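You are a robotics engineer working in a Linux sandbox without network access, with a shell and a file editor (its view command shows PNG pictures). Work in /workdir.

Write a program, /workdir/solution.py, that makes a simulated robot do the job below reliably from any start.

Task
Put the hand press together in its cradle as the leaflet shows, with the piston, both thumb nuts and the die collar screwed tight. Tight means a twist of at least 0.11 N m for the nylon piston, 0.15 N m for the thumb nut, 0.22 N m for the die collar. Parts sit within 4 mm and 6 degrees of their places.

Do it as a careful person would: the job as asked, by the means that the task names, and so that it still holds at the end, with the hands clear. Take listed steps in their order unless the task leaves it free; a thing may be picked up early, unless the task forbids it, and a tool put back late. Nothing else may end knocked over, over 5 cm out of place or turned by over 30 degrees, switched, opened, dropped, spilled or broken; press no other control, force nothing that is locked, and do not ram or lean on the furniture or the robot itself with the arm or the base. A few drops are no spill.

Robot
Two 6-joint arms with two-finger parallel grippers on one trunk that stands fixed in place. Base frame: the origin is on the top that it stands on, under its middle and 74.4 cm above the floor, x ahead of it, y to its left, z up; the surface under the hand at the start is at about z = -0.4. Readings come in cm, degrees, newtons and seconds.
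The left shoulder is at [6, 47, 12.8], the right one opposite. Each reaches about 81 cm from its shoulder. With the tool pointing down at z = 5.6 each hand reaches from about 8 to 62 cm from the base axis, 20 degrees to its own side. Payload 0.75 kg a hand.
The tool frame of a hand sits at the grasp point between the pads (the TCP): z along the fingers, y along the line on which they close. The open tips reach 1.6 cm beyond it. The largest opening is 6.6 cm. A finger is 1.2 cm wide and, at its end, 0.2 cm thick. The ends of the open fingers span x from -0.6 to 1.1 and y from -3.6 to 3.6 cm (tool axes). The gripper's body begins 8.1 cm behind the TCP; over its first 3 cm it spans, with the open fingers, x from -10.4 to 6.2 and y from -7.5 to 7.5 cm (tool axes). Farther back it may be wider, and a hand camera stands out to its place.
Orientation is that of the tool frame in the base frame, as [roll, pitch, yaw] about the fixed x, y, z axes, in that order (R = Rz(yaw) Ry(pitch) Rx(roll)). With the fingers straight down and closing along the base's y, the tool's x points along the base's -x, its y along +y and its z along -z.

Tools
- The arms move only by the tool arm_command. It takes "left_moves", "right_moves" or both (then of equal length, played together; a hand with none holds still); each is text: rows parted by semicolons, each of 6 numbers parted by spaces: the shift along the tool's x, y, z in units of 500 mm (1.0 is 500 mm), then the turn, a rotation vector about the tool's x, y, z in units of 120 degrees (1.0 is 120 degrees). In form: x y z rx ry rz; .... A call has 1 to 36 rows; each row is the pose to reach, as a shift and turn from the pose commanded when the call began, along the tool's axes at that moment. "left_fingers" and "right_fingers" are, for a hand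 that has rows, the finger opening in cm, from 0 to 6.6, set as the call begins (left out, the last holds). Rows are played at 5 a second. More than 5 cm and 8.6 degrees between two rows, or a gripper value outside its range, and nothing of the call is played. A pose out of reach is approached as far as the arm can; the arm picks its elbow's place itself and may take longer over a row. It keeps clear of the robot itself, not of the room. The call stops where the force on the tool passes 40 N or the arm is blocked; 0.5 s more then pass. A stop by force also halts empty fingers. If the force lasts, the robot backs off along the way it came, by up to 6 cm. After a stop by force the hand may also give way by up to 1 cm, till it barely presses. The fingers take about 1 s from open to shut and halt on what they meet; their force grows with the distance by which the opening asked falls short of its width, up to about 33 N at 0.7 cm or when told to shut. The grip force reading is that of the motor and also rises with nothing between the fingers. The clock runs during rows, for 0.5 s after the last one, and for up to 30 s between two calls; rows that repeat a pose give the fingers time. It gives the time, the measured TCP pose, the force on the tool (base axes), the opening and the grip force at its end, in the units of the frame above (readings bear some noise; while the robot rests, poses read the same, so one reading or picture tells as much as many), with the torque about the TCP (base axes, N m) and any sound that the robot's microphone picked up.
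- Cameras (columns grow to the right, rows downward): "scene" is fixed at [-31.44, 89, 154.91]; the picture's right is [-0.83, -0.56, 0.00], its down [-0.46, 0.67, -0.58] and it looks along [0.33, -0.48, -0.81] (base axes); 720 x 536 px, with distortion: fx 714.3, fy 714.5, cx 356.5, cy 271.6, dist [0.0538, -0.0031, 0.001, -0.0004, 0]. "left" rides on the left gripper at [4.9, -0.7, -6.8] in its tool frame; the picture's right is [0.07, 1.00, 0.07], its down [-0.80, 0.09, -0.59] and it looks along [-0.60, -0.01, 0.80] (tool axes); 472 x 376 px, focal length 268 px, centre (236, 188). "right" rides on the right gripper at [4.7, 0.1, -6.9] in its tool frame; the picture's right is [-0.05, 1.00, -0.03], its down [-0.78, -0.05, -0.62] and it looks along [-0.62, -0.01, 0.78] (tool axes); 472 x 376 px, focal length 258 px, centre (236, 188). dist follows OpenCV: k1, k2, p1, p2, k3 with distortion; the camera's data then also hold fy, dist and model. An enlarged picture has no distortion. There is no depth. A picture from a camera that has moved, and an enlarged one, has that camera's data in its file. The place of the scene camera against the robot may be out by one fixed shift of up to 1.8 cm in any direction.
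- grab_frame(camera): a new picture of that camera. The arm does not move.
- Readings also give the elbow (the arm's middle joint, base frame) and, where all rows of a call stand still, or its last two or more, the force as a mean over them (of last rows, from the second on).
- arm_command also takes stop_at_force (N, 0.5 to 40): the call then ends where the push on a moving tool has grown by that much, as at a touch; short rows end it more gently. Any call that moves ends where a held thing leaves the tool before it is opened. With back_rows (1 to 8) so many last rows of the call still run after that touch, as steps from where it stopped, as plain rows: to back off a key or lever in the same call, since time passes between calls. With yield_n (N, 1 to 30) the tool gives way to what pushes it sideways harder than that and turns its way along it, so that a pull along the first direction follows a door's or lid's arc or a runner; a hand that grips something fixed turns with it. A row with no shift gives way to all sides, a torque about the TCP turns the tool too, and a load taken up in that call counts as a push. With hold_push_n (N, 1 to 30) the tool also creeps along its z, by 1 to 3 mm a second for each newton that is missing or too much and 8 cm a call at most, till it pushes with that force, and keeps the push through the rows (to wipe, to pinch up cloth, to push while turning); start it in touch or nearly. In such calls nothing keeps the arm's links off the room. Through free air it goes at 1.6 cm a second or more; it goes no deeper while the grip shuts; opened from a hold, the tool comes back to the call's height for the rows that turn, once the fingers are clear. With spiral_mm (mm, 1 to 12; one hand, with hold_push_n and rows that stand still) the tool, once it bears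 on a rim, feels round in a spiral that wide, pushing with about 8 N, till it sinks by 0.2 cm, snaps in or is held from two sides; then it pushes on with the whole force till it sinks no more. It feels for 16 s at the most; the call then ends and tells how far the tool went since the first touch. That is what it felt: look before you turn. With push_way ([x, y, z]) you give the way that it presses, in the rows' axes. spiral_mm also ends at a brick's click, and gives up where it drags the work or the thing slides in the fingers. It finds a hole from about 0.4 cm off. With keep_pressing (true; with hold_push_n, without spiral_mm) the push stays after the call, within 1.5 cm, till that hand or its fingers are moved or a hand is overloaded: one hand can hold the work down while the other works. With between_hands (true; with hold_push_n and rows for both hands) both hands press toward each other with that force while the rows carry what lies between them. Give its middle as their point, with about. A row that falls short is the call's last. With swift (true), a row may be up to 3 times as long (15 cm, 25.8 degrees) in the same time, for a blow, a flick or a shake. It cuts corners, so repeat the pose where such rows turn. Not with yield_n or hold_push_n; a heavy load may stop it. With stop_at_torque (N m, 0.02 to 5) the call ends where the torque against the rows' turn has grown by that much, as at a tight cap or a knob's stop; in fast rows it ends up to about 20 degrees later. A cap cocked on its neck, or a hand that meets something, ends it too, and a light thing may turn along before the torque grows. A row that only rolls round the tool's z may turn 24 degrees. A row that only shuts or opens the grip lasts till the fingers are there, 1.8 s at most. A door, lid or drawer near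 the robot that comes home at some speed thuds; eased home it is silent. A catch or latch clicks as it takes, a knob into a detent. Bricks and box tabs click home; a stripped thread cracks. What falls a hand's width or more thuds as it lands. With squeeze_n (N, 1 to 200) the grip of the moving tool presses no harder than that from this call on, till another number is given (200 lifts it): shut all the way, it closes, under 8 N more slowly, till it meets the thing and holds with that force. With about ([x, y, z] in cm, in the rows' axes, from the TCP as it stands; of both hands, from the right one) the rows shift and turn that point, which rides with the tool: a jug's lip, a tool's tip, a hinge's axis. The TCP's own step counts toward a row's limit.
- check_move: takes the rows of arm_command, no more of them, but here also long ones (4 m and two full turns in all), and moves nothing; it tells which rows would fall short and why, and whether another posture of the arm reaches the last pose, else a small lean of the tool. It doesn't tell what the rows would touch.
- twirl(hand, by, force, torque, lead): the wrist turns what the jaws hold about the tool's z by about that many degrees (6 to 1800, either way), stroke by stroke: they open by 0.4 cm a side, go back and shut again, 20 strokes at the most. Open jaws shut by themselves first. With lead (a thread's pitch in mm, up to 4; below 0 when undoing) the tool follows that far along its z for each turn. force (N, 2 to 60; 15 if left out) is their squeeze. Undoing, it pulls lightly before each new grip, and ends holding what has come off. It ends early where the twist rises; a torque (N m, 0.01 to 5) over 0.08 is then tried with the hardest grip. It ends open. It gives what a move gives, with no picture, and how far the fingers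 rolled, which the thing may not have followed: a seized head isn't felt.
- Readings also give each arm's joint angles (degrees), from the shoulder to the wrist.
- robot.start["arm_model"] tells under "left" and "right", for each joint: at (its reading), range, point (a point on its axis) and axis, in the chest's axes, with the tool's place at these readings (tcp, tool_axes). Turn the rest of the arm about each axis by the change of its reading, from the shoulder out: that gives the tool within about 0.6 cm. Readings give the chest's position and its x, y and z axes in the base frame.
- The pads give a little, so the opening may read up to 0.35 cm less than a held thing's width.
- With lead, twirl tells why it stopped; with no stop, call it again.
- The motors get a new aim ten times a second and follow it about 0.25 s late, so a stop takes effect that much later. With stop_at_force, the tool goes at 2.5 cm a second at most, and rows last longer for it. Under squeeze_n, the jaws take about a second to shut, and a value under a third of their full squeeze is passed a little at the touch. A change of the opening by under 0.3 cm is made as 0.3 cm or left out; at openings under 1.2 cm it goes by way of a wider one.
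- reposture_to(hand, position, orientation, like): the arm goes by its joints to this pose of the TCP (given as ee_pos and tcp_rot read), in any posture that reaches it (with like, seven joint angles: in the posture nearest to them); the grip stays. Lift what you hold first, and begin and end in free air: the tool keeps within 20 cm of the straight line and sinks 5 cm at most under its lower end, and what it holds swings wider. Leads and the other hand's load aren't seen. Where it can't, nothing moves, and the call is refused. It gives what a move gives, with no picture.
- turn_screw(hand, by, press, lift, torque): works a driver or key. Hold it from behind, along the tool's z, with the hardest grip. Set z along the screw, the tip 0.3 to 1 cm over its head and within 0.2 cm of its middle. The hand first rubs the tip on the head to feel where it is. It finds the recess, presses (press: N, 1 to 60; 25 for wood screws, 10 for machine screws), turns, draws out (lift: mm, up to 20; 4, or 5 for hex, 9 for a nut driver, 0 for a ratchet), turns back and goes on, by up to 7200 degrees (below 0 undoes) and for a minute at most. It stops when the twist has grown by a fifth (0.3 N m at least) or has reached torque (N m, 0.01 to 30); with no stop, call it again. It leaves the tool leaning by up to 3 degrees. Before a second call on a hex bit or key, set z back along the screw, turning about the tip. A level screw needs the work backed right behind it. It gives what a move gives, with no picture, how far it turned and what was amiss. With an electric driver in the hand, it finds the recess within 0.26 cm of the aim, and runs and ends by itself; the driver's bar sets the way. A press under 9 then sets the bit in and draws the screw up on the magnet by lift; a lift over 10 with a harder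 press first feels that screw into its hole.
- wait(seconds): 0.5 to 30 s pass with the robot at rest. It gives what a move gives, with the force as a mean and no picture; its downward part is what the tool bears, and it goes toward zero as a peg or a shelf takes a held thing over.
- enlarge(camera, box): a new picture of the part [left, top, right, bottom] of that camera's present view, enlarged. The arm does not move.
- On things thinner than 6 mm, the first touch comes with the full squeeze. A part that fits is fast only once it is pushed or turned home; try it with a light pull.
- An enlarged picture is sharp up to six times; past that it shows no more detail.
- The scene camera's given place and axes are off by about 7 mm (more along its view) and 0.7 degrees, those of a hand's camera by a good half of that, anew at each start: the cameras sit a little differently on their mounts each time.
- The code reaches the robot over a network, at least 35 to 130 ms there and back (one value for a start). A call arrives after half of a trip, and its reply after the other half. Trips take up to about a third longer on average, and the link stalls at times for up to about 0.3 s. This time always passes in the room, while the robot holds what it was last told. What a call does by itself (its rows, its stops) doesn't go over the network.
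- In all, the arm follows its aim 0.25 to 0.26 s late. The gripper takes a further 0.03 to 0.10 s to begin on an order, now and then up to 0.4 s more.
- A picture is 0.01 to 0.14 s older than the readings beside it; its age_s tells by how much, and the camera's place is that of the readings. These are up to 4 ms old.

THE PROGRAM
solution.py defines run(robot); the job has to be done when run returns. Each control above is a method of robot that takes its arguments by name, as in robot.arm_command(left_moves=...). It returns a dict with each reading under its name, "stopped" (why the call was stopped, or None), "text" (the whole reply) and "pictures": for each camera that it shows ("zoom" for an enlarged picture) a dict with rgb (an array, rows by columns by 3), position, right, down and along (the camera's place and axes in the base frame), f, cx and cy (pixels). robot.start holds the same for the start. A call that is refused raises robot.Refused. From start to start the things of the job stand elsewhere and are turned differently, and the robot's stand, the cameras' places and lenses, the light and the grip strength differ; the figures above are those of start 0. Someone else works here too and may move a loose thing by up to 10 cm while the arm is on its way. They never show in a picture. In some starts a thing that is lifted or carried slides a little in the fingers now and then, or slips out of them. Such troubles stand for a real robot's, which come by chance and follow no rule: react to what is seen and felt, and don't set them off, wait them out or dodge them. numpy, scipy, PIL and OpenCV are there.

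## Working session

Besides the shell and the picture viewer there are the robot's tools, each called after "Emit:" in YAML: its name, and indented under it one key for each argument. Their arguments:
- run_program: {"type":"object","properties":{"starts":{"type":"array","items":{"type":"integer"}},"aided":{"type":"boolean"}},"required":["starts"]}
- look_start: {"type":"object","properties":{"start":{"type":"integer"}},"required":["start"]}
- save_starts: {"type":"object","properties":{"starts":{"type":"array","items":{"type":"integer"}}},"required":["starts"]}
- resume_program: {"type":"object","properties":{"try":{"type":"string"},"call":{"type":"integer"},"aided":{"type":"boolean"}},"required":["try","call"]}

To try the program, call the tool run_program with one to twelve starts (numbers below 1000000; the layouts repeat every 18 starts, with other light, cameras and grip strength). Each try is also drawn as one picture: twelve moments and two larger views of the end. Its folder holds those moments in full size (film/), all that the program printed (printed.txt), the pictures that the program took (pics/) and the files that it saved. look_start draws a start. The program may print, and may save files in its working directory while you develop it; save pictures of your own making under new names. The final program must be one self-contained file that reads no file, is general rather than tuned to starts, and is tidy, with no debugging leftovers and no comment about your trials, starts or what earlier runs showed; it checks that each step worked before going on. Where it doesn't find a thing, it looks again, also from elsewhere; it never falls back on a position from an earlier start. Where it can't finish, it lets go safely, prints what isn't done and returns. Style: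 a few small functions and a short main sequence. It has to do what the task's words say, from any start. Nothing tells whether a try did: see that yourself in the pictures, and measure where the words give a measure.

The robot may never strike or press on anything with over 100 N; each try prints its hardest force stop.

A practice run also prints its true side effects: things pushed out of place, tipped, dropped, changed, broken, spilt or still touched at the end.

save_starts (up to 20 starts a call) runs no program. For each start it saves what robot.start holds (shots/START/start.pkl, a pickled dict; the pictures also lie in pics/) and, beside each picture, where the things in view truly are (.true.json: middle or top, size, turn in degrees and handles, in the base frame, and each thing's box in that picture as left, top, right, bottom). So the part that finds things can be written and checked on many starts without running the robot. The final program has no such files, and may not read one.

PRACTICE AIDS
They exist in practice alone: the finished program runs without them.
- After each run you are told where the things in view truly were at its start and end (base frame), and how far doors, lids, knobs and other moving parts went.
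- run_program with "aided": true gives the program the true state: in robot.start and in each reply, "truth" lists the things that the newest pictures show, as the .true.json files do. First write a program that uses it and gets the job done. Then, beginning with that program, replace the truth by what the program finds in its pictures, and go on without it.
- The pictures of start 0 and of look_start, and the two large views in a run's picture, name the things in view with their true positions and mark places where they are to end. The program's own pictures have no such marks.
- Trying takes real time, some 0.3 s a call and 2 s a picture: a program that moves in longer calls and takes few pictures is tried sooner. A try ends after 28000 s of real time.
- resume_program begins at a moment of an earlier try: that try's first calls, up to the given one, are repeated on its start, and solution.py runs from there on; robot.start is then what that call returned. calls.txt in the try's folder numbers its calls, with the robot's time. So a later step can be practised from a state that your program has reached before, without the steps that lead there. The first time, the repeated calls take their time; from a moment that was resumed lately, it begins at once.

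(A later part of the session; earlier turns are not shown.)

```bash
cd /workdir && cat src/0*.py src/10_geometry.py src/20_shapes.py src/30_arm.py
```

```text
"""Puts the hand press together in its cradle.

Lengths are in cm and angles in degrees; a pose is a 4 x 4 matrix in the base frame.
The arms first calibrate themselves on pictures of the bench. Every part is then found,
and measured again in the hand, by fitting its edges to the hand cameras' pictures.
"""
import itertools

import cv2
import numpy as np
from numpy.linalg import inv, norm
from scipy.ndimage import map_coordinates
from scipy.optimize import least_squares
from scipy.spatial import ConvexHull
from scipy.spatial.transform import Rotation

UP = np.array([0.0, 0.0, 1.0])
DOWN = np.diag([-1.0, 1.0, -1.0])


class Trouble(Exception):
    """A step did not work out."""


# ---------------------------------------------------------------- geometry

def pose(place=(0, 0, 0), turn=np.eye(3)):
    T = np.eye(4)
    T[:3, :3], T[:3, 3] = turn, place
    return T


def rot(vector):
    return cv2.Rodrigues(np.radians(np.asarray(vector, float)))[0]


def rx(angle):
    return rot([angle, 0, 0])


def ry(angle):
    return rot([0, angle, 0])


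def rz(angle):
    return rot([0, 0, angle])


def rotvec(T):
    return Rotation.from_matrix(T[:3, :3]).as_rotvec(degrees=True)


def unit(v):
    return np.asarray(v, float) / (norm(v, axis=-1, keepdims=True) + 1e-12)


def apply(T, points):
    return np.asarray(points, float) @ T[:3, :3].T + T[:3, 3]


def moved(T, shift=(0, 0, 0), turn=(0, 0, 0), about=None):
    """The pose turned about a point (its own origin by default) and shifted, in base axes."""
    about = T[:3, 3] if about is None else about
    R = rot(turn)
    return pose(about + shift - R @ about, R) @ T


def raised(T, height):
    return moved(T, UP * height)


def line(A, B, pace):
    """Poses from A to B, at most pace apart."""
    shift, turn = B[:3, 3] - A[:3, 3], rotvec(B @ inv(A))
    count = int(np.clip(np.ceil(max(norm(shift) / pace, norm(turn) / 6)), 1, 35))
    return [moved(A, shift * k, turn * k) for k in np.linspace(0, 1, count + 1)]


def gap(A, B, lever=6):
    """How far two poses are apart, with their turn counted at the end of a lever."""
    return max(norm(A[:3, 3] - B[:3, 3]), lever * np.radians(norm(rotvec(A @ inv(B)))))


def heading(v):
    return np.degrees(np.arctan2(v[1], v[0]))


def wrapped(angle, period=360):
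    return (angle + period / 2) % period - period / 2


def tilt(T):
    return np.degrees(np.arccos(np.clip(T[2, 2], -1, 1)))


def swing(a, b):
    """The rotation vector that takes direction a to direction b."""
    axis = np.cross(a, b)
    return unit(axis) * np.degrees(np.arctan2(norm(axis), a @ b))


# ---------------------------------------------------------------- shapes

def circle(r, z, x=0.0, y=0.0):
    a = np.linspace(0, 2 * np.pi, 28 if r > 0.6 else 12, endpoint=False)
    return np.c_[x + r * np.cos(a), y + r * np.sin(a), np.full(len(a), z)]


def rod(r, low, high, x=0.0, y=0.0):
    return np.vstack([circle(r, low, x, y), circle(r, high, x, y)])


def pin(r, low, high, chamfer, x=0.0):
    return np.vstack([rod(r, low, high - 2 * chamfer, x), circle(r - chamfer, high, x)])


def slab(half_outline, low, high):
    return np.array([(x, s * y, z) for x, y in half_outline for s in (1, -1) for z in (low, high)])


def pair(piece, mirror=(-1, 1, 1)):
    return [piece, piece * mirror]


class Shape:
    """Convex pieces and the rims of their holes (points, piece, facing), with edge samples."""

    def __init__(self, pieces, rims=(), spacing=0.25):
        self.corners = np.vstack(pieces)
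        self.middle, self.half = (self.corners.max(0) + self.corners.min(0)) / 2, np.ptp(self.corners, axis=0) / 2
        self.planes, edges = [], []
        for k, points in enumerate(pieces):
            hull = ConvexHull(points)
            normals = hull.equations[:, :3]
            self.planes.append(np.unique(hull.equations.round(5), axis=0))
            for f, (corners, others) in enumerate(zip(hull.simplices, hull.neighbors)):
                edges += [np.r_[points[corners[c - 1]], points[corners[c - 2]], normals[f], normals[g], k, 0]
                          for c, g in enumerate(others) if g > f and normals[f] @ normals[g] < 0.9999]
        for points, k, facing in rims:
            edges += [np.r_[a, b, UP * facing, UP * facing, k, 1]
                      for a, b in zip(points, np.roll(points, 1, axis=0))]
        edges = np.array(edges)
        length = norm(edges[:, 3:6] - edges[:, :3], axis=1)
        count = np.maximum(1, np.round(length / spacing)).astype(int)
        share = np.concatenate([(np.arange(n) + 0.5) / n for n in count])[:, None]
        start, end, self.side_a, self.side_b, flags = np.hsplit(np.repeat(edges, count, axis=0), [3, 6, 9, 12])
        self.points = start + share * (end - start)
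        self.along = unit(end - start)
        self.length = np.repeat(length / count, count)
        self.piece = flags[:, 0]
        self.sharp = ((self.side_a * self.side_b).sum(1) < 0.85) | (flags[:, 1] > 0)

    def hides(self, eye, points, own=-1, margin=0.01):
        hidden = np.zeros(len(points), bool)
        for k, planes in enumerate(self.planes):
            a = planes[:, :3] @ eye + planes[:, 3] - margin
            b = points @ planes[:, :3].T + planes[:, 3] - margin
            t = a / (a - b + 1e-12)
            enter = np.where(a > 0, np.where(b > 0, 2, t), 0).max(1)
            leave = np.where((a <= 0) & (b > 0), t, 1).min(1)
            hidden |= (enter < leave) & (own != k)
        return hidden

    def visible(self, eye):
        """Indices of the samples that show as edges from this point."""
        sight = unit(eye - self.points)
        a, b = (self.side_a * sight).sum(1), (self.side_b * sight).sum(1)
        k = np.flatnonzero((a * b < 0) | (self.sharp & (a > 0.05) & (b > 0.05)))
        return k[~self.hides(eye, self.points[k], self.piece[k])]

    def distance(self, points):
        return np.min([(points @ p[:, :3].T + p[:, 3]).max(-1) for p in self.planes], axis=0)


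BAR = 1.24
BAR_PIECES = [slab([(-7.06, 1.27), (-1.98, 3.2), (1.98, 3.2), (7.06, 1.27)], 0, BAR),
              *pair(slab([(7.06, 1.27), (8.49, 1.05)], 0, BAR)),
              *pair(slab([(8.49, 1.05), (13.39, 1.05), (13.68, 0.76)], 0, BAR))]
POST = np.array([(x, y, z) for x in (10.95, 13.02)
                 for y, z in ((1.17, 2.74), (2.49, 2.74), (2.49, 9.08), (1.44, 9.08), (1.17, 8.35))])
END_STOP = np.vstack([slab([(13.82, 1.89), (14.96, 1.89)], 2.74, 5.15),
                      slab([(14.08, 1.89), (14.96, 1.89)], 5.15, 5.87)])
STUD_X = 4.9
SHAPES = {
    "cradle": Shape([slab([(-15.6, 5.2), (15.6, 5.2)], 0, 0.42), slab([(-15.08, 4.22), (15.08, 4.22)], 0.42, 2.74),
                     *pair(POST), *pair(POST * (1, -1, 1)), *pair(END_STOP),
                     *pair(slab([(10.95, 1.17), (13.02, 1.17)], 2.74, 4.16))], spacing=0.5),
    "pale bar": Shape(BAR_PIECES + [rod(0.32, BAR, 2.5)], spacing=0.35),
    "dark bar": Shape(BAR_PIECES, [(circle(r, BAR, x), 0, 1) for r, x in ((1.53, 0), (0.35, STUD_X), (0.35, -STUD_X))],
                      spacing=0.35),
    "piston": Shape([rod(1.61, 0, 1.32), pin(1.09, 1.32, 6.62, 0.18)],
                    [(circle(0.39, 0), 0, -1)]),
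    "barrel": Shape([slab([(-5.93, 0.75), (-1.12, 2.07), (1.12, 2.07), (5.93, 0.75)], 0, 0.33), rod(1.39, 0.33, 5.3),
                     pin(1.47, 5.3, 6.24, 0.1), *pair(pin(0.29, 0.33, 2.75, 0.11, STUD_X))],
                    [(circle(1.16, 6.24), 2, 1), (circle(1.16, 0), 0, -1)]),
    "nut": Shape([rod(0.7, 0, 0.45), rod(1.07, 0.45, 1.49)], [(circle(0.31, 1.49), 1, 1), (circle(0.31, 0), 0, -1)]),
    "die": Shape([rod(1.05, 0, 0.49), rod(1.42, 0.49, 0.87), rod(1.02, 0.87, 1.4)]),
    "collar": Shape([rod(1.92, 0, 1.58)], [(circle(1.1, 1.58), 0, 1), (circle(1.47, 0), 0, -1)]),
    "board": Shape([slab([(-11.35, 9.95), (11.35, 9.95)], 0, 0.78), rod(0.8, 0.78, 2.3, -1.8, 5), rod(0.27, 0.78, 2.3, 8.1, 5)],
                   spacing=0.5),
    "rack": Shape([slab([(-18.5, 14), (18.5, 14)], 0, 1.4)], spacing=9),
    "robot": Shape([rod(5.5, 0, 3), rod(3, 3, 60), *pair(rod(5.5, 0, 20, 6, 47), (1, -1, 1)),
                    *pair(slab([(-9, 9), (14.5, 9)], -1, -0.3) + (0, 47, 0), (1, -1, 1))], spacing=9),
    "leaflet": Shape([np.array([(x, y, z) for x in (-21, 21) for y, z in ((-9.65, 0), (9.65, 0), (5.5, 26.5))])], spacing=1),
}
TINTS = {"barrel": (0.25, 0.25, -0.5), "collar": (0.5, 0.5, -1), "nut": (0.5, 0.5, -1), "piston": (-1.5, 0, 1.7),
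         "die": (-1.5, 0, 1.5), "pale bar": (0.1, 0.1, 0.1), "dark bar": (-0.4, -0.4, 0)}
LEVEL = ("cradle", "board", "leaflet")
ROUND = ("piston", "nut", "die", "collar")
FINGER = Shape([np.array([(x, y, z) for z, xs, thick in ((1.58, (-0.17, 0.85), 0.2), (-6, (-1.55, 2.65), 2.0))
                          for x in xs for y in (0, thick)])], spacing=0.4)
PALM = np.vstack([np.mgrid[x0:x1:4j, -y:y:(2 + int(y)) * 1j, z0:z1:3j].reshape(3, -1).T for x0, x1, y, z0, z1 in (
    (-2.2, 2.2, 7.5, -9.6, -6.8), (-4, 2.5, 3.3, -22, -9.6), (4.2, 6.2, 1, -9, -6.9), (-11.5, -6, 3.6, -14.3, -9.5))])
FINGER_OUTLINE = np.vstack([np.linspace((-0.2, 0, 1.45), (-0.98, 0, -3), 8),
                            np.linspace((-0.05, 0, 1.58), (0.75, 0, 1.58), 6),
                            np.linspace((0.89, 0.25, 1.3), (1.63, 0.98, -1.6), 8)])


# ---------------------------------------------------------------- arms and cameras

JOINTS = [0, 1, 3, 4, 5, 6]
WIDE = 6.6


def camera_pose(picture):
    axes = np.c_[picture["right"], picture["down"], picture["along"]]
    return pose(picture["position"], Rotation.from_matrix(axes).as_matrix())


def finger_poses(tool, opening):
    return [tool @ pose((0, side * opening / 2, 0), np.diag([1, side, 1])) for side in (1, -1)]


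class View:
    """A hand camera's picture with the true poses of the camera and the tool."""

    def __init__(self, arm, picture, rgb):
        self.arm, self.joints, self.opening, self.rgb = arm, arm.joints, arm.opening, rgb
        self.read = camera_pose(picture) @ inv(arm.given_mount)
        f = picture["f"]
        self.lens = np.array([[f, 0, picture["cx"] - 0.5], [0, f, picture["cy"] - 0.5], [0, 0, 1]])
        self.locate()

    def locate(self):
        self.tool = self.arm.correction(self.joints) @ self.read
        self.camera = self.tool @ self.arm.mount
        self.eye = self.camera[:3, 3]
        self.matrix = self.lens @ inv(self.camera)[:3]

    def project(self, points):
        p = points @ self.matrix[:, :3].T + self.matrix[:, 3]
        return p[..., :2] / np.maximum(p[..., 2:], 0.5)

    def shows(self, points):
        """Which points lie in the picture and not behind a finger."""
        u = self.project(points)
        shown = (u > 3).all(1) & (u < np.array(self.rgb.shape[1::-1]) - 4).all(1)
        for T in finger_poses(self.tool, self.opening):
            shown &= ~FINGER.hides(apply(inv(T), self.eye), apply(inv(T), points), margin=0.08)
        return shown

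    def flattened(self, image, corner, cell, size):
        """The image laid on a level grid that begins at corner, and where it is valid."""
        H = self.matrix @ np.array([[cell, 0, corner[0]], [0, cell, corner[1]], [0, 0, corner[2]], [0, 0, 1]])
        clear = np.ones(self.rgb.shape[:2], np.uint8)
        for T in finger_poses(self.tool, self.opening):
            outline = cv2.convexHull(self.project(apply(T, FINGER.points)).astype(np.int32))
            cv2.fillConvexPoly(clear, outline, 0)
            cv2.polylines(clear, [outline], True, 0, 16)
        flat, valid = (cv2.warpPerspective(a, H, size, flags=cv2.INTER_LINEAR | cv2.WARP_INVERSE_MAP)
                       for a in (image, clear))
        ahead = H[2, 0] * np.arange(size[0]) + H[2, 1] * np.arange(size[1])[:, None] + H[2, 2] > 1
        return flat, (valid > 0) & ahead


class Arm:
    """One arm. Its joints and its camera are not quite where they read; `errors` holds by how much.

    `load` is the thing in its hand and `held` is that thing's pose as seen from the tool.
    """

    def __init__(self, robot, side):
        self.robot, self.side = robot, side
        self.sign = 1 if side == "left" else -1
        model, chest = robot.start["arm_model"][side], np.array(robot.start["chest position"])
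        self.rest, self.limits = np.array(model["at"])[JOINTS], np.array(model["range"])[JOINTS]
        self.axes, self.pivots = unit(np.array(model["axis"])[JOINTS]), np.array(model["point"])[JOINTS] + chest
        self.rest_tool = pose(model["tcp"] + chest, Rotation.from_matrix(np.transpose(model["tool_axes"])).as_matrix())
        self.wrist_point = apply(inv(self.rest_tool), self.pivots[4])
        self.span = norm(self.pivots[2] - self.pivots[1]) + norm(self.pivots[4] - self.pivots[2])
        self.errors, self.load, self.held = np.zeros(12), None, None
        self.take(robot.start)
        picture = robot.start["pictures"][side]
        self.given_mount = inv(self.read) @ camera_pose(picture)
        self.focal, self.frame = picture["f"], np.array(picture["rgb"].shape[1::-1])

    def take(self, reply):
        angles = Rotation.from_euler("xyz", reply[self.side + "_tcp_rot"], degrees=True)
        self.read = pose(reply[self.side + "_ee_pos"], angles.as_matrix())
        self.joints = np.array(reply[self.side + "_joint angles"])[JOINTS]
        self.opening, self.wrist = reply[self.side + "_opening"], -self.sign * self.joints[5]
        self.push = reply[self.side + "_ft_force"][2]
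        self.twist = -self.read[:3, 2] @ reply[self.side + "_torque"]

    @property
    def tool(self):
        return self.correction(self.joints) @ self.read

    @property
    def mount(self):
        return pose(self.errors[6:9], rot(self.errors[9:])) @ self.given_mount

    def bearing(self, point):
        return heading(point - self.pivots[0])

    def chain(self, joints):
        T, axes, pivots = np.eye(4), [], []
        for axis, pivot, angle in zip(self.axes, self.pivots, joints - self.rest):
            axes.append(T[:3, :3] @ axis)
            pivots.append(apply(T, pivot))
            T = T @ moved(np.eye(4), turn=axis * angle, about=pivot)
        return T @ self.rest_tool, np.array(axes), np.array(pivots)

    def correction(self, joints):
        """From the tool pose that is read to the true one."""
        return self.chain(joints + self.errors[:6])[0] @ inv(self.chain(joints)[0])

    def solve(self, target, spare=8):
        """Joint readings for a true tool pose, or None if it is out of reach."""
        if norm(apply(target, self.wrist_point) - self.pivots[1]) > self.span:
            return None
        bearing = self.bearing(target[:3, 3])
        joints = np.array([-self.sign * bearing, 0, 90, 0, 90, self.sign * wrapped(heading(-target[:3, 0]) - bearing)])
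        for _ in range(25):
            T, axes, pivots = self.chain(joints)
            miss = np.r_[target[:3, 3] - T[:3, 3], 0.3 * rotvec(target @ inv(T))]
            if norm(miss) < 0.003:
                joints -= self.errors[:6]
                inside = (joints > self.limits[:, 0] + spare) & (joints < self.limits[:, 1] - spare)
                return joints if inside.all() and joints[4] > 15 else None
            J = np.r_[np.radians(np.cross(axes, T[:3, 3] - pivots)).T, 0.3 * axes.T]
            step = np.linalg.solve(J.T @ J + 1e-4 * np.eye(6), J.T @ miss)
            joints += step * min(1, 25 / abs(step).max())
        return None

    def play(self, steps, opening=None, **options):
        """One arm command; the steps are poses as seen from the tool."""
        rows = "; ".join(" ".join(f"{v:.6f}" for v in np.r_[T[:3, 3] / 50, rotvec(T) / 120]) for T in steps)
        if opening is not None:
            options[self.side + "_fingers"] = float(np.clip(opening, 0, WIDE))
        reply = self.robot.arm_command(**{self.side + "_moves": rows}, **options)
        self.take(reply)
        if self.load:
            self.load.pose = self.tool @ self.held
        if reply["stopped"]:
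            raise Trouble(f"the {self.side} arm was stopped: {reply['stopped']}")

    def reading_for(self, target):
        joints = self.solve(target, spare=0)
        return inv(self.correction(self.joints if joints is None else joints)) @ target

    def follow(self, poses, opening=None):
        """Along true tool poses, taking the first one for where the tool is."""
        first, *rest = map(self.reading_for, poses)
        self.play([inv(first) @ T for T in rest + rest[-1:]], opening)

    def move(self, target, opening=None, pace=2.0):
        self.follow(line(self.tool, target, pace), opening)

    def settle(self, target, tolerance):
        """The soft joints stop short, so the rest of the way is asked for again."""
        for _ in range(5):
            if gap(self.tool, target) > tolerance:
                self.move(target, pace=0.8)

    def roll(self, angle, pace=20):
        count = int(abs(angle) / pace) + 1
        self.play([pose(turn=rz(angle * min(1, k / count))) for k in range(1, count + 3)])

    def route(self, start, end):
        """The tool poses on the way between two sets of joint readings."""
        count = int(2 + max(abs(end - start)[:3].max() / 3, (abs(end - start)[3:].sum() + abs(end - start)[0]) / 7))
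        return [self.chain(start + k * (end - start))[0] for k in np.linspace(0, 1, count)]

    def travel(self, joints, opening=None):
        """Through free air to these joint readings."""
        poses = self.route(self.joints, joints)
        for k in range(0, len(poses) - 1, 24):
            steps = [inv(poses[k]) @ T for T in poses[k + 1:k + 25]]
            self.play(steps + steps[-1:], opening)

    def grip(self, opening, squeeze=200):
        self.play([np.eye(4)] * 4, opening, squeeze_n=squeeze)

    def picture(self, box):
        return self.robot.enlarge(camera=self.side, box=[float(b) for b in box])["pictures"]["zoom"]

    def wide_view(self):
        """The whole field of view at twice the sharpness."""
        w, h = self.frame // 2
        tiles = [[self.picture((i * w, j * h, i * w + w, j * h + h)) for i in (0, 1)] for j in (0, 1)]
        return View(self, tiles[0][0], np.vstack([np.hstack([t["rgb"] for t in row]) for row in tiles]))

    def view_of(self, thing):
        if thing.radius > 10:
            return self.wide_view()
        p = apply(inv(self.tool @ self.mount), thing.middle)
        half = self.frame / 2 * np.clip(self.focal * (0.8 * thing.radius + 1) / max(p[2], 1) / (self.frame[1] / 2), 1 / 6, 1)
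        middle = np.clip(self.frame / 2 + self.focal * p[:2] / max(p[2], 1), half, self.frame - half)
        picture = self.picture(np.r_[middle - half, middle + half])
        return View(self, picture, picture["rgb"])

cat: 'src/0*.py': No such file or directory
```

```bash
cd /workdir && cat src/40_calibration.py src/50_fitting.py src/55_search.py
```

```text
# ---------------------------------------------------------------- calibration

def log_image(rgb, blur):
    return cv2.GaussianBlur(np.log(rgb.astype(np.float32) + 12), (0, 0), blur)


def bench_marks(view, cell=0.06, size=800):
    """Specks on the bench: their rough places, their rays in the camera, their descriptors."""
    middle = view.eye[:2] + 8 * unit(view.camera[:2, 2])
    corner = np.r_[middle - cell * size / 2, 0]
    flat, valid = view.flattened(log_image(view.rgb, 0.8).mean(2), corner, cell, (size, size))
    detail = np.clip(128 + 600 * (flat - cv2.GaussianBlur(flat, (0, 0), 12)), 0, 255).astype(np.uint8)
    mask = cv2.erode(valid.astype(np.uint8), np.ones((15, 15)))
    keys, descriptors = cv2.SIFT_create(contrastThreshold=0.02).detectAndCompute(detail, mask)
    best = np.argsort([-key.response for key in keys])[:1200]
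    places = corner + cell * np.array([(*keys[k].pt, 0) for k in best]).reshape(-1, 3)
    return places, unit(apply(inv(view.camera), places)), descriptors[best] if len(best) else None


def shared_marks(views):
    """Rows of (view, other view, ray, other ray) for specks that two pictures share."""
    marks, rows = [bench_marks(view) for view in views], []
    for i, j in itertools.combinations(range(len(views)), 2):
        (place_i, ray_i, look_i), (place_j, ray_j, look_j) = marks[i], marks[j]
        if norm(views[i].eye - views[j].eye) > 36 or min(len(place_i), len(place_j)) < 20:
            continue
        found = [(a.queryIdx, a.trainIdx) for a, b in cv2.BFMatcher().knnMatch(look_i, look_j, k=2)
                 if a.distance < 0.75 * b.distance and norm(place_i[a.queryIdx] - place_j[a.trainIdx]) < 10]
        if len(found) < 12:
            continue
        a, b = np.transpose(found)
        good = cv2.findHomography(place_i[a, :2], place_j[b, :2], cv2.RANSAC, 0.15)[1].ravel() > 0
        if good.sum() >= 12:
            rows += [np.r_[i, j, ray_i[u], ray_j[v]] for u, v in zip(a[good][:60], b[good][:60])]
    return np.array(rows)


def finger_outline(views):
    """The signed distance in pixels from the outline of the open fingers, which all these pictures share."""
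    grey = np.percentile([cv2.cvtColor(view.rgb, cv2.COLOR_RGB2GRAY) for view in views], 65, axis=0)
    grey = cv2.GaussianBlur(grey.astype(np.float32), (0, 0), 1)
    near = np.ones((25, 25))
    dark, light = cv2.erode(grey, near), cv2.dilate(grey, near)
    finger = np.where(light - dark > 25, grey < (dark + light) / 2, grey < 70).astype(np.uint8)
    outside, inside = (cv2.distanceTransform(m, cv2.DIST_L2, cv2.DIST_MASK_PRECISE) for m in (1 - finger, finger))
    return cv2.GaussianBlur(np.where(finger, 0.5 - inside, outside - 0.5), (0, 0), 1)


def finger_misses(view, outline):
    points = np.vstack([apply(T, FINGER_OUTLINE) for T in finger_poses(view.tool, view.opening)])
    return map_coordinates(outline, view.project(points).T[::-1], order=1, mode="nearest")


def tamed(misses, tolerance):
    return np.sign(misses) * tolerance * np.sqrt(np.log1p((misses / tolerance) ** 2))


def calibrate(arms, views):
    """Sets the arms' errors so that the pictures agree on the bench top, and returns its height."""
    rows = shared_marks(views)
    if len(rows) < 500:
        raise Trouble("the bench shows too few marks to calibrate the arms")
    i, j = rows[:, :2].T.astype(int)
    own = [[view for view in views if view.arm is arm] for arm in arms]
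    outlines = [finger_outline(v) for v in own]
    usual = np.r_[np.tile([1, 1, 1, 3, 3, 3, 0.5, 0.5, 0.5, 0.4, 0.4, 0.3], len(arms)), 1]

    def misses(x, tolerance):
        for arm, errors in zip(arms, x[:-1].reshape(-1, 12)):
            arm.errors = errors
        for view in views:
            view.locate()
        cameras = np.array([view.camera for view in views])
        spots, ranges = [], 0
        for k, rays in ((i, rows[:, 2:5]), (j, rows[:, 5:8])):
            rays = np.einsum("nab,nb->na", cameras[k, :3, :3], rays)
            reach = (x[-1] - cameras[k, 2, 3]) / rays[:, 2]
            spots.append(cameras[k, :2, 3] + reach[:, None] * rays[:, :2])
            ranges = ranges - reach / rays[:, 2]
        across = unit(np.cross(cameras[j, :3, 3] - cameras[i, :3, 3], rays)[:, :2])
        gap = (spots[1] - spots[0]) * 1000 / ranges[:, None]
        off = np.r_[(gap * across).sum(1), (gap * across[:, ::-1] * (1, -1)).sum(1)]
        fingers = np.concatenate([finger_misses(v[0], outline) for v, outline in zip(own, outlines)])
        return np.r_[tamed(off, tolerance), 3 * tamed(fingers, 2 * tolerance), 3 * x / usual]

    x = np.zeros(len(usual))
    for tolerance in (20, 3, 0.8):
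        x = least_squares(misses, x, args=(tolerance,), max_nfev=15).x
    if np.median(abs(misses(x, 0.8))) > 1:
        raise Trouble("the arms' calibration does not settle")
    return x[-1]


# ---------------------------------------------------------------- fitting shapes to pictures

STEPS = np.arange(-12, 13)


class Thing:
    """A shape at a pose. `match` tells how well its edges showed in the last fit, from 0 to 1."""

    def __init__(self, name, T, size, match=0.0):
        self.name, self.shape, self.pose, self.size, self.match = name, SHAPES[name], T, size, match
        self.radius, self.misses = norm(self.shape.half) * size, 0

    def at(self, T):
        return Thing(self.name, T, self.size, self.match)

    def outer(self, points):
        return apply(self.pose, np.asarray(points) * self.size)

    def inner(self, points):
        return apply(inv(self.pose), points) / self.size

    @property
    def middle(self):
        return self.outer(self.shape.middle)

    def edges(self, view, others):
        """The edge samples that the view shows: their places, directions and lengths."""
        k = self.shape.visible(self.inner(view.eye))
        k = k[view.shows(self.outer(self.shape.points[k]))]
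        for other in others:
            k = k[~other.shape.hides(other.inner(view.eye), other.inner(self.outer(self.shape.points[k])), margin=-0.03)]
        return self.outer(self.shape.points[k]), self.shape.along[k] @ self.pose[:3, :3].T, self.shape.length[k]


def edge_peaks(view, points, along, reach):
    """Searches the picture across each edge. In search steps: the shift per cm, the peaks, their strength."""
    u = view.project(points)
    tangent = unit(view.project(points + 0.01 * along) - u)
    normal = tangent[:, ::-1] * (1, -1)
    depth = points @ view.matrix[2, :3] + view.matrix[2, 3]
    step = max(0.7, reach * view.lens[0, 0] / np.median(depth) / 10)
    low, high = np.maximum(u.min(0) - 16 * step, 0).astype(int), (u.max(0) + 16 * step).astype(int)
    image = log_image(view.rgb[low[1]:high[1], low[0]:high[0]], max(0.7, 0.6 * step))
    lines = (u - low)[:, None] + step * STEPS[:, None] * normal[:, None]
    profile = sum(cv2.remap(image, (lines + step * k * tangent[:, None]).astype(np.float32), None, cv2.INTER_LINEAR,
                            borderMode=cv2.BORDER_REPLICATE) for k in (-1.5, 0, 1.5)) / 3
    slope = norm(profile[:, 2:] - profile[:, :-2], axis=2)
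    before, here, after = slope[:, :-2], slope[:, 1:-1], slope[:, 2:]
    peaks = STEPS[2:-2] + np.clip((after - before) / (4 * here - 2 * before - 2 * after + 1e-6), -0.5, 0.5)
    strength = np.where((here >= before) & (here > after), here ** 2 / (here ** 2 + 0.1 ** 2), 0)
    shift = normal @ view.matrix[:2, :3] - (normal * u).sum(1)[:, None] * view.matrix[2, :3]
    return shift / (depth[:, None] * step), peaks, strength


def fit(thing, views, slack, reaches, others=(), frame=None):
    """The thing moved onto the pictures' edges.

    slack says how far it may plausibly shift, turn and grow, along and about the axes of frame.
    """
    frame = pose(thing.middle) if frame is None else frame
    axes, x, stiffness = frame[:3, :3], np.zeros(7), 1 / np.square(slack)
    now = thing.at(thing.pose)
    for reach in reaches:
        rows, centre = [], frame[:3, 3] + axes @ x[:3]
        for view in views:
            points, along, length = now.edges(view, others)
            if len(points) > 8:
                shift, peaks, strength = edge_peaks(view, points, along, reach)
                J = np.c_[shift @ axes, np.radians(np.cross(points - centre, shift)) @ axes,
                          (shift * (points - now.pose[:3, 3])).sum(1)]
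                rows.append((J, peaks, strength, length))
        if not rows:
            return Thing(thing.name, thing.pose, thing.size)
        J, peaks, strength, length = map(np.concatenate, zip(*rows))
        change = np.zeros(7)
        for spread in (5, 4, 3, 2.5, 2, 1.5, 1.5):
            pull = strength * np.exp(-0.5 * ((peaks - (J @ change)[:, None]) / spread) ** 2)
            total = pull.sum(1) + 1e-9
            weighted = J.T * (length * total / (total + 0.3) / spread)
            change = np.linalg.solve(weighted @ J + np.diag(stiffness),
                                     weighted @ ((pull * peaks).sum(1) / total) - stiffness * x)
        x += change
        now = Thing(thing.name, moved(now.pose, axes @ change[:3], axes @ change[3:6], centre),
                    now.size * (1 + change[6]), np.average(pull.max(1), weights=length))
    return now


# ---------------------------------------------------------------- searching the bench

class Map:
    """What several views agree on, height by height: level edges, as doubled-angle vectors, and colour."""

    def __init__(self, views, low, high, cell):
        self.views, self.low, self.cell = views, np.array(low, float), cell
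        self.size = tuple(int(n) for n in np.subtract(high, low) / cell)
        self.x, self.y = np.meshgrid(*(self.low[k] + cell * np.arange(self.size[k]) for k in (0, 1)))
        self.places = np.c_[self.x.ravel(), self.y.ravel(), np.zeros(self.x.size)]
        self.images = [log_image(view.rgb, 8 * cell).astype(np.float16) for view in views]
        self.levels = {}

    def level(self, height):
        z = 4 * self.cell * round(height / (4 * self.cell))
        if z not in self.levels:
            edges, colours, weights = 0, 0, 0.02
            for view, image in zip(self.views, self.images):
                flat, valid = view.flattened(image.astype(np.float32), np.r_[self.low, z], self.cell, self.size)
                slope = ((cv2.Sobel(flat, -1, 1, 0) + 1j * cv2.Sobel(flat, -1, 0, 1)) ** 2).sum(2)
                slant = np.hypot(self.x - view.eye[0], self.y - view.eye[1]) / (view.eye[2] - z)
                weight = (cv2.erode(valid.astype(np.uint8), np.ones((3, 3))) / (1 + slant ** 2) ** 2).astype(np.float32)
                edges = edges + weight * slope / (abs(slope) + 0.1)
                colours, weights = colours + weight[..., None] * flat, weights + weight
            self.levels[z] = edges / weights, colours / weights[..., None]
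        return self.levels[z]

    def outline_fit(self, thing, cells):
        """How well the outline of the thing, seen from above, fits when it is shifted to these cells."""
        k = thing.shape.visible(thing.inner(thing.middle + 60 * UP))
        k = k[thing.outer(thing.shape.points[k])[:, 2] < 8][::1 + len(k) // 120]
        points, along = thing.outer(thing.shape.points[k]), thing.shape.along[k] @ thing.pose[:3, :3].T
        vectors = (-(along[:, 0] - 1j * along[:, 1]) ** 2 * thing.shape.length[k]).astype(np.complex64)
        offsets = np.round(points[:, :2] / self.cell).astype(int) @ (1, self.size[0])
        return sum(vector * self.level(z)[0].take(cells + offset, mode="clip")
                   for vector, offset, z in zip(vectors, offsets, points[:, 2])).real / abs(vectors).sum()

    def colour_fit(self, thing):
        """How much each cell stands out from its surroundings in the thing's colour."""
        tint = self.level(thing.middle[2])[1] @ np.float32(TINTS.get(thing.name, (0, 0, 0)))
        return (cv2.GaussianBlur(tint, (0, 0), 5) - cv2.GaussianBlur(tint, (0, 0), 16)).ravel()

    def candidates(self, guesses, known, count=3):
        """The likeliest few places for a thing, each with its likeliest guesses and its colour's fit."""
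        taken = np.zeros(self.size[::-1], np.uint8)
        for other in known:
            outline = (other.outer(other.shape.corners)[:, :2] - self.low) / self.cell
            cv2.fillConvexPoly(taken, cv2.convexHull(outline.astype(np.int32)), 1)
        colour = self.colour_fit(guesses[0]) - taken.ravel()
        cells = np.flatnonzero(colour >= np.sort(colour)[-30000:][0])
        colour, places = np.minimum(colour[cells], 0.3), self.places[cells]
        scores = np.array([self.outline_fit(guess, cells) for guess in guesses]) + colour
        for _ in range(count):
            best = scores.max(0).argmax()
            distance = norm(places - places[best], axis=1) / self.cell
            local = np.where(distance < 4, scores, -1)
            yield [guesses[k].at(moved(guesses[k].pose, places[local[k].argmax()]))
                   for k in np.argsort(-local.max(1))[:5]], colour[best]
            scores[:, distance < 10] = -1


def resting(name, size, turn, height):
    """The thing turned like this over the origin, with its lowest point at this height."""
    shape = SHAPES[name]
    place = -turn @ shape.middle * size
    place[2] = height - size * (shape.corners @ turn[2]).min()
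    return Thing(name, pose(place, turn), size)


def guesses_for(name, size, floors):
    """The ways in which a thing may be lying at these heights."""
    def spun(step, tilts=(0,), span=360):
        return [rz(a) @ ry(t) for t in tilts for a in range(0, span, step)]

    turns = {
        "cradle": spun(3, span=180), "pale bar": spun(3, span=180), "dark bar": spun(3, span=180),
        "leaflet": [rz(a) for a in range(-140, -40, 2)],
        "board": [rz(a) for a in range(-160, -20, 3)],
        "barrel": spun(6, span=180) + [turn @ rx(t) for turn in spun(10) for t in (12, 96)],
        "piston": spun(360) + spun(10, (90, 96, 104)),
    }.get(name, spun(360, (0, 180)) + spun(30, (20, 38, 90)))
    sizes = [size] if size else [0.92, 0.96, 1.0, 1.04, 1.08]
    return [resting(name, s, turn, floor) for s in sizes for turn in turns for floor in floors]


def nearest_views(views, thing, count):
    share = np.array([view.shows(thing.outer(thing.shape.points[::5])).mean() for view in views])
    distance = np.array([norm(view.eye - thing.middle) for view in views])
    return [views[k] for k in np.argsort(-share / distance)[:count] if share[k] > 0.2]


def search(name, size, floors, chart, known):
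    """The best match on the map for a thing, away from the known ones."""
    slack = ([1, 1, 0.2, 0.3, 0.3, 3] if name in LEVEL else [0.7, 0.7, 0.5, 12, 12, 10]) + [0.001 if size else 0.05]
    reaches = chart.cell * np.array([3, 2.5, 2, 1.3, 1, 0.7])
    found = []
    for guesses, colour in chart.candidates(guesses_for(name, size, floors), known):
        views = nearest_views(chart.views, guesses[0], 5)
        found += [(fit(guess, views, slack, reaches), colour) for guess in guesses[:1 if name in LEVEL else 5]]
    return max(found, key=lambda f: f[0].match + f[1] + 0.04 * f[0].pose[2, 2])[0]
```

```bash
cd /workdir && cat src/60_moving.py src/65_looking.py src/70_planning.py
```

```text
# ---------------------------------------------------------------- moving about

class Bench:
    """The two arms, the height of the bench top and what stands on it."""

    def __init__(self, robot):
        self.arms = [Arm(robot, "right"), Arm(robot, "left")]
        self.active = None
        self.table = 0.0
        self.fixtures, self.parts, self.press = [], [], []

    def nearest_arms(self, thing):
        return sorted(self.arms, key=lambda arm: norm(thing.middle - arm.pivots[0]))

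    def distances(self, points, ignored=None):
        """How far each point is from the nearest thing, up to 6 cm. Tall things get a wider berth."""
        least = np.full(len(points), 6.0)
        for thing in self.fixtures + self.parts:
            inner = thing.inner(points)
            near = (abs(inner - thing.shape.middle) < thing.shape.half + 6).all(1)
            if thing is not ignored and near.any():
                berth = 1.5 if thing.shape.half[2] > 10 else 0
                least[near] = np.minimum(least[near], thing.shape.distance(inner[near]) * thing.size - berth)
        return least

    def room(self, arm, *poses):
        """The least clearance of the hand and its load at these tool poses."""
        body = hand_points(WIDE)
        if arm.load:
            body = np.vstack([hand_points(arm.opening), apply(arm.held, arm.load.shape.points[::4] * arm.load.size)])
        points = np.vstack([apply(T, body) for T in poses])
        return min(self.distances(points, arm.load).min(), points[:, 2].min() - self.table)


def hand_points(opening):
    return np.vstack([PALM] + [apply(T, FINGER.points[::2]) for T in finger_poses(np.eye(4), opening)])


def withdraw(bench, arm):
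    """Straight up, till the hand and its load are clear."""
    for _ in range(3):
        poses = [raised(arm.tool, height) for height in range(13)]
        if bench.room(arm, poses[0]) > 1.5:
            return
        room = [min(bench.room(arm, T), 2) if arm.solve(T, spare=3) is not None else -9 for T in poses]
        arm.move(poses[np.argmax(np.round(room, 1))], pace=0.8)


def lifted(arm, T, height, aside):
    """The pose at this height or above, drawn toward the middle of the arm's range till it is in reach."""
    inward = unit(np.r_[(28, 25 * arm.sign) - T[:2, 3], 0])
    poses = (moved(T, UP * max(0, height - T[2, 3]) + pull * inward) for pull in range(aside, 25, 2))
    return next((U for U in poses if arm.solve(U, spare=4) is not None), None)


def crossing(bench, arm, target):
    """The two ends of the lowest clear way from above the tool to above the target."""
    need, ways = min(2.5, bench.room(arm, arm.tool, target) - 0.3), []
    for aside, height in itertools.product((0, 6, 12), (0, 9, 13, 17, 21, 25, 30)):
        A, B = (lifted(arm, T, height, aside) for T in (arm.tool, target))
        if A is not None and B is not None:
            across = arm.route(*(arm.solve(T, spare=0) + arm.errors[:6] for T in (A, B)))
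            ways.append((bench.room(arm, *line(arm.tool, A, 2), *across, *line(B, target, 2)), A, B))
            if ways[-1][0] >= need:
                return A, B
    room, A, B = max(ways, key=lambda way: way[0], default=(-9, None, None))
    if room < need - 1:
        raise Trouble(f"the {arm.side} arm has no clear way")
    return A, B


def park(bench, arm):
    go(bench, arm, pose((24, 44 * arm.sign, 26), DOWN))
    bench.active = None


def go(bench, arm, target):
    """Through free air to a tool pose, once the other arm is out of the way. An empty hand opens wide."""
    if bench.active not in (None, arm):
        park(bench, bench.active)
    bench.active = arm
    withdraw(bench, arm)
    A, B = crossing(bench, arm, target)
    if gap(arm.tool, A) > 0.5:
        arm.move(A)
    joints = arm.solve(B, spare=0)
    if abs(joints - arm.joints)[:5].max() < 3 and arm.opening > WIDE - 0.3:
        arm.roll(-arm.sign * joints[5] - arm.wrist)
    else:
        arm.travel(joints, None if arm.load else WIDE)
    if gap(arm.tool, target) > 1:
        arm.move(target)


# ---------------------------------------------------------------- looking

# Tool poses over an arm's own side of the bench: x, y and z, then yaw, roll and pitch.
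LOOKOUTS = [(24, 45, 25, 30, 0, 12), (33, 45, 19, 60, 12, 0), (42, 46, 24, -20, -12, 5), (40, 42, 20, 45, 0, -12),
            (27, 40, 18, -60, 0, -12), (22, 36, 27, 0, 15, 15), (38, 32, 18, -10, -15, -10), (30, 28, 26, -75, 0, 10),
            (19, 24, 20, 10, -15, 0), (33, 16, 24, 50, 12, 8), (27, 10, 18, -80, 15, -10), (18, 8, 24, -10, 0, 12),
            (26, 0, 19, 30, -12, 0), (33, 6, 20, -35, 10, -15), (30, 20, 22, 100, 0, 0)]
WHOLE_BENCH = (0, -72), (74, 72)
SMALL_PARTS = ("barrel", "piston", "collar", "nut", "nut", "die")
SEEN = 0.5


def scan(bench, near=None):
    """Wide views of the whole bench, or the few that best show one place."""
    stands = [(arm, pose((x, arm.sign * y, z), rz(arm.sign * yaw) @ rx(arm.sign * roll) @ ry(pitch) @ DOWN))
              for arm in bench.arms for x, y, z, yaw, roll, pitch in LOOKOUTS]
    stands = [(arm, T) for arm, T in stands if arm.solve(T, spare=3) is not None and bench.room(arm, T) > 2]
    if near is not None:
        order = np.argsort([norm(apply(T, (-8, 0, T[2, 3])) - near) for _, T in stands])
        stands = [stands[k] for k in sorted(order[:7])]
    views = []
    for arm, T in stands:
        go(bench, arm, T)
        views.append(arm.wide_view())
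    return views


def survey(bench):
    """Calibrates the arms and finds everything on the bench."""
    for arm in bench.arms[::-1]:
        park(bench, arm)
    views = scan(bench)
    table = bench.table = calibrate(bench.arms, views)
    chart = Map(views, *WHOLE_BENCH, 0.45)
    parts = [search("cradle", None, [table], chart, [])]
    size = parts[0].size
    for name in ("dark bar", "pale bar"):
        parts.append(search(name, size, [table, table + 2], chart, parts))
    dark, pale = parts[1].pose, parts[2].pose
    along = dark[:3, 0] + pale[:3, 0] * np.sign(dark[:3, 0] @ pale[:3, 0])
    fixtures = [Thing("robot", pose(UP * table), 1),
                Thing("rack", pose(np.r_[(dark + pale)[:2, 3] / 2, table], rz(heading(along))), 1)]
    for name in ("leaflet", "board"):
        fixtures.append(search(name, size if name == "board" else 1, [table], chart, parts + fixtures[1:]))
    chart = Map(views, fixtures[-1].middle[:2] - 27, fixtures[-1].middle[:2] + 27, 0.15)
    for name in SMALL_PARTS:
        parts.append(search(name, size, [table, table + 0.8], chart, parts))
    bench.fixtures, bench.parts, bench.press = fixtures, parts, parts[:1]


def viewpoints(bench, arm, thing):
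    """Up to three tool poses from which the hand's camera sees the thing from different sides."""
    top = thing.outer(thing.shape.corners)[:, 2].max()
    over = np.r_[thing.middle[:2], max(top + 4, thing.middle[2] + 0.75 * thing.radius)]
    for turns in ((-120, -90, -150, -60, -35), (0, 15, -15), (120, 90, 150, 60, 35)):
        poses = (pose(over + UP * rise, rz(arm.bearing(over) + np.copysign(1, arm.wrist) * turn) @ DOWN) @ pose((back, 0, 0))
                 for back in (0, 4, 8, 12) for rise in (0, 3, 6) for turn in turns)
        yield from itertools.islice((T for T in poses if arm.solve(T) is not None and bench.room(arm, T) > 2), 1)


def inspect(bench, arm, *things):
    """Measures things from close by, and returns those that did not show."""
    views = []
    for T in list(viewpoints(bench, arm, things[0])):
        go(bench, arm, T)
        views.append([arm.view_of(thing) for thing in things])
    found = [measured(bench, thing, [row[k] for row in views]) for k, thing in enumerate(things)]
    for thing, seen in zip(things, found):
        if seen.match > SEEN:
            update(bench, thing, seen.pose)
    return [thing for thing, seen in zip(things, found) if seen.match <= SEEN]


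def measured(bench, thing, views):
    others = [other for other in bench.parts
              if other is not thing and norm(other.middle - thing.middle) < other.radius + thing.radius + 3]
    lean = 1 if thing in bench.press else 6
    return fit(thing, views, [0.5, 0.5, 0.3, lean, lean, 4, 0.001], [0.8, 0.5, 0.3, 0.2, 0.15, 0.15], others)


def update(bench, thing, T):
    """Takes note of a thing's pose. What has been put together moves as one."""
    change = T @ inv(thing.pose)
    for part in bench.press if thing in bench.press else [thing]:
        part.pose = change @ part.pose


def seek(bench, thing, everywhere):
    """Searches for a thing around the place where it was last seen, or over the whole bench."""
    if thing in bench.press:
        thing = bench.press[0]
    views = scan(bench, None if everywhere else thing.middle)
    reach = 16 + thing.radius
    corners = WHOLE_BENCH if everywhere else (thing.middle[:2] - reach, thing.middle[:2] + reach)
    chart = Map(views, *corners, 0.15 if thing.name in SMALL_PARTS else 0.45)
    floors = bench.table + np.array([0] if thing in bench.press else [0, 0.8, 2, 2.74 * thing.size])
    known = [other for other in bench.parts if other is not thing and other.name in SMALL_PARTS]
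    update(bench, thing, search(thing.name, thing.size, floors, chart, [] if thing in bench.press else known).pose)


def find(bench, arm, *things):
    """Measures things; one that has gone is searched for, and the caller has to plan anew."""
    missing = inspect(bench, arm, *things)
    for thing in things:
        thing.misses = thing.misses + 1 if thing in missing else 0
    for thing in missing[:1]:
        seek(bench, thing, everywhere=thing.misses % 2 == 0)
        raise Trouble(f"the {thing.name} was not where it was expected")


# ---------------------------------------------------------------- choosing grips and places

# The width between the fingers, the place of the grip on the part, and how far beyond the TCP it lies.
GRIPS = {"pale bar": (2.2, (8.7, 0, 0.62), 1.1), "dark bar": (2.2, (8.7, 0, 0.62), 1.1),
         "piston": (2.18, (0, 0, 5), 0.6), "barrel": (2.9, (0, 0, 4.8), 0.3), "nut": (2.14, (0, 0, 0.95), 1.1),
         "die": (2.84, (0, 0, 0.7), 1.2), "collar": (3.84, (0, 0, 0.85), 1.0)}
PAD_X = 0.33
HOVER = 2.5


def width(part):
    return GRIPS[part.name][0] * part.size


def grips(part, leans=(0,), shifts=(0,)):
    """Tool poses in the part's frame. Some of them have the fingers level, however the part lies."""
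    _, place, depth = GRIPS[part.name]
    spins = (0, 180) if place[0] else heading(part.pose[2]) + np.arange(0, 360, 30)
    return [pose(turn=rz(spin)) @ pose((place + UP * shift) * part.size, ry(lean) @ rx(180)) @ pose((-PAD_X, 0, -depth))
            for lean in leans for spin in spins for shift in shifts]


def ranked(options, cost):
    """The options that can be done, the easiest first."""
    costs = [cost(option) for option in options]
    return [options[k] for k in np.argsort(costs) if costs[k] < np.inf]


def cramp(tool, room):
    """A cost for the clearances of the hand's points; infinite where it would hit something or lie too flat."""
    room = room - (np.arange(len(room)) < len(PALM))
    if room.min() < -0.15 or tool[2, 2] > -0.35:
        return np.inf
    return (np.minimum(room - 0.8, 0) ** 2).sum() + 2 * (1 + tool[2, 2]) + (180 - tilt(tool)) / 30


def strain(bench, arm, part, tool, rise=HOVER + 2):
    """How awkward it is to come down to a tool pose with the fingers round the part."""
    joints = arm.solve(tool) if tool[2, 2] < 0 else None
    if joints is None or arm.solve(raised(tool, rise), spare=5) is None:
        return np.inf
    points = apply(tool, hand_points(width(part) + 1))
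    room = np.minimum.reduce([bench.distances(points + UP * h, part) for h in (0, 2)] + [points[:, 2] - bench.table])
    return cramp(tool, room) + abs(joints[3]) / 100 + abs(joints[5]) / 300


def seat_strain(bench, arm, step, seat, grip, spare=0):
    return strain(bench, arm, step.part, raised(seat @ grip, step.rest), step.entry - step.rest + HOVER + spare)


def can_mount(bench, arm, step, grip, spare=0):
    return any(seat_strain(bench, arm, step, seat, grip, spare) < np.inf for seat in step.seats())


def mounting_grip(bench, arm, step, T):
    """The easiest grip with which the arm takes the part from the pose T to its seat, if there is one."""
    options = ranked(grips(step.part.at(T)), lambda grip: strain(bench, arm, step.part, T @ grip))
    return next((grip for grip in options if can_mount(bench, arm, step, grip)), None)


def resting_poses(bench, part, grip):
    """How this grip can leave the part on the bench: upright, nearly so or on its side. Pairs of cost and pose."""
    poses = [resting(part.name, part.size, rot(unit(grip[:3, 1] * (1, 1, 0)) * angle), bench.table).pose
             for angle in (0, -14, 14, -90, 90)]
    hand = hand_points(width(part))
    options = [(tilt(T) / 4 + cramp(T @ grip, apply(T @ grip, hand)[:, 2] - bench.table), T) for T in poses]
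    return ranked(options, lambda option: option[0])


def staging_grips(bench, arm, part, T):
    """The grips with which the arm can take the part from the pose T and set it down again, the best first."""
    def cost(grip):
        taking = strain(bench, arm, part, T @ grip) if abs((T @ grip)[2, 1]) < 0.3 else np.inf
        rests = resting_poses(bench, part, grip) if taking < np.inf else []
        return taking + rests[0][0] if rests else np.inf

    leans = [0] + [side * lean for lean in (20, 35, 45, 55, 65, 90, 125, 135, 145) for side in (1, -1)]
    shifts = (0, -1.2, -2.4) if part.name == "piston" else (0,)
    return ranked(grips(part.at(T), leans if part.name in SMALL_PARTS else [0], shifts), cost)


def free_place(bench, arm, taker, part, grip, suits):
    """A pose for the part on the bare bench that the arm reaches with this grip and that suits the next taker."""
    spots = np.mgrid[12:48:3, -42:43:3, 0:1].reshape(3, -1).T
    room = bench.distances(spots + UP * bench.table, part)
    for _, rest in resting_poses(bench, part, grip):
        stretch = sum(np.maximum(abs(norm(spots - a.pivots[0], axis=1) - 33) - 10, 0) ** 2
                      for a in (arm, taker if tilt(rest) < 45 else arm))
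        order = np.argsort(norm(spots - part.middle, axis=1) / 20 + stretch / 40 - room)
        for spot, yaw in itertools.product(spots[order[room[order] > 3]][:40], (0, 30, -30, 60, -60, 90, -90, 130, -130)):
            T = pose(spot, rz(arm.bearing(spot) + yaw + 90 - heading((rest @ grip)[:3, 1]))) @ rest
            if (bench.distances(apply(T, part.shape.points[::4] * part.size), part).min() > 2.5
                    and strain(bench, arm, part, T @ grip, rise=8) < np.inf and suits(T)):
                return T
    return None
```

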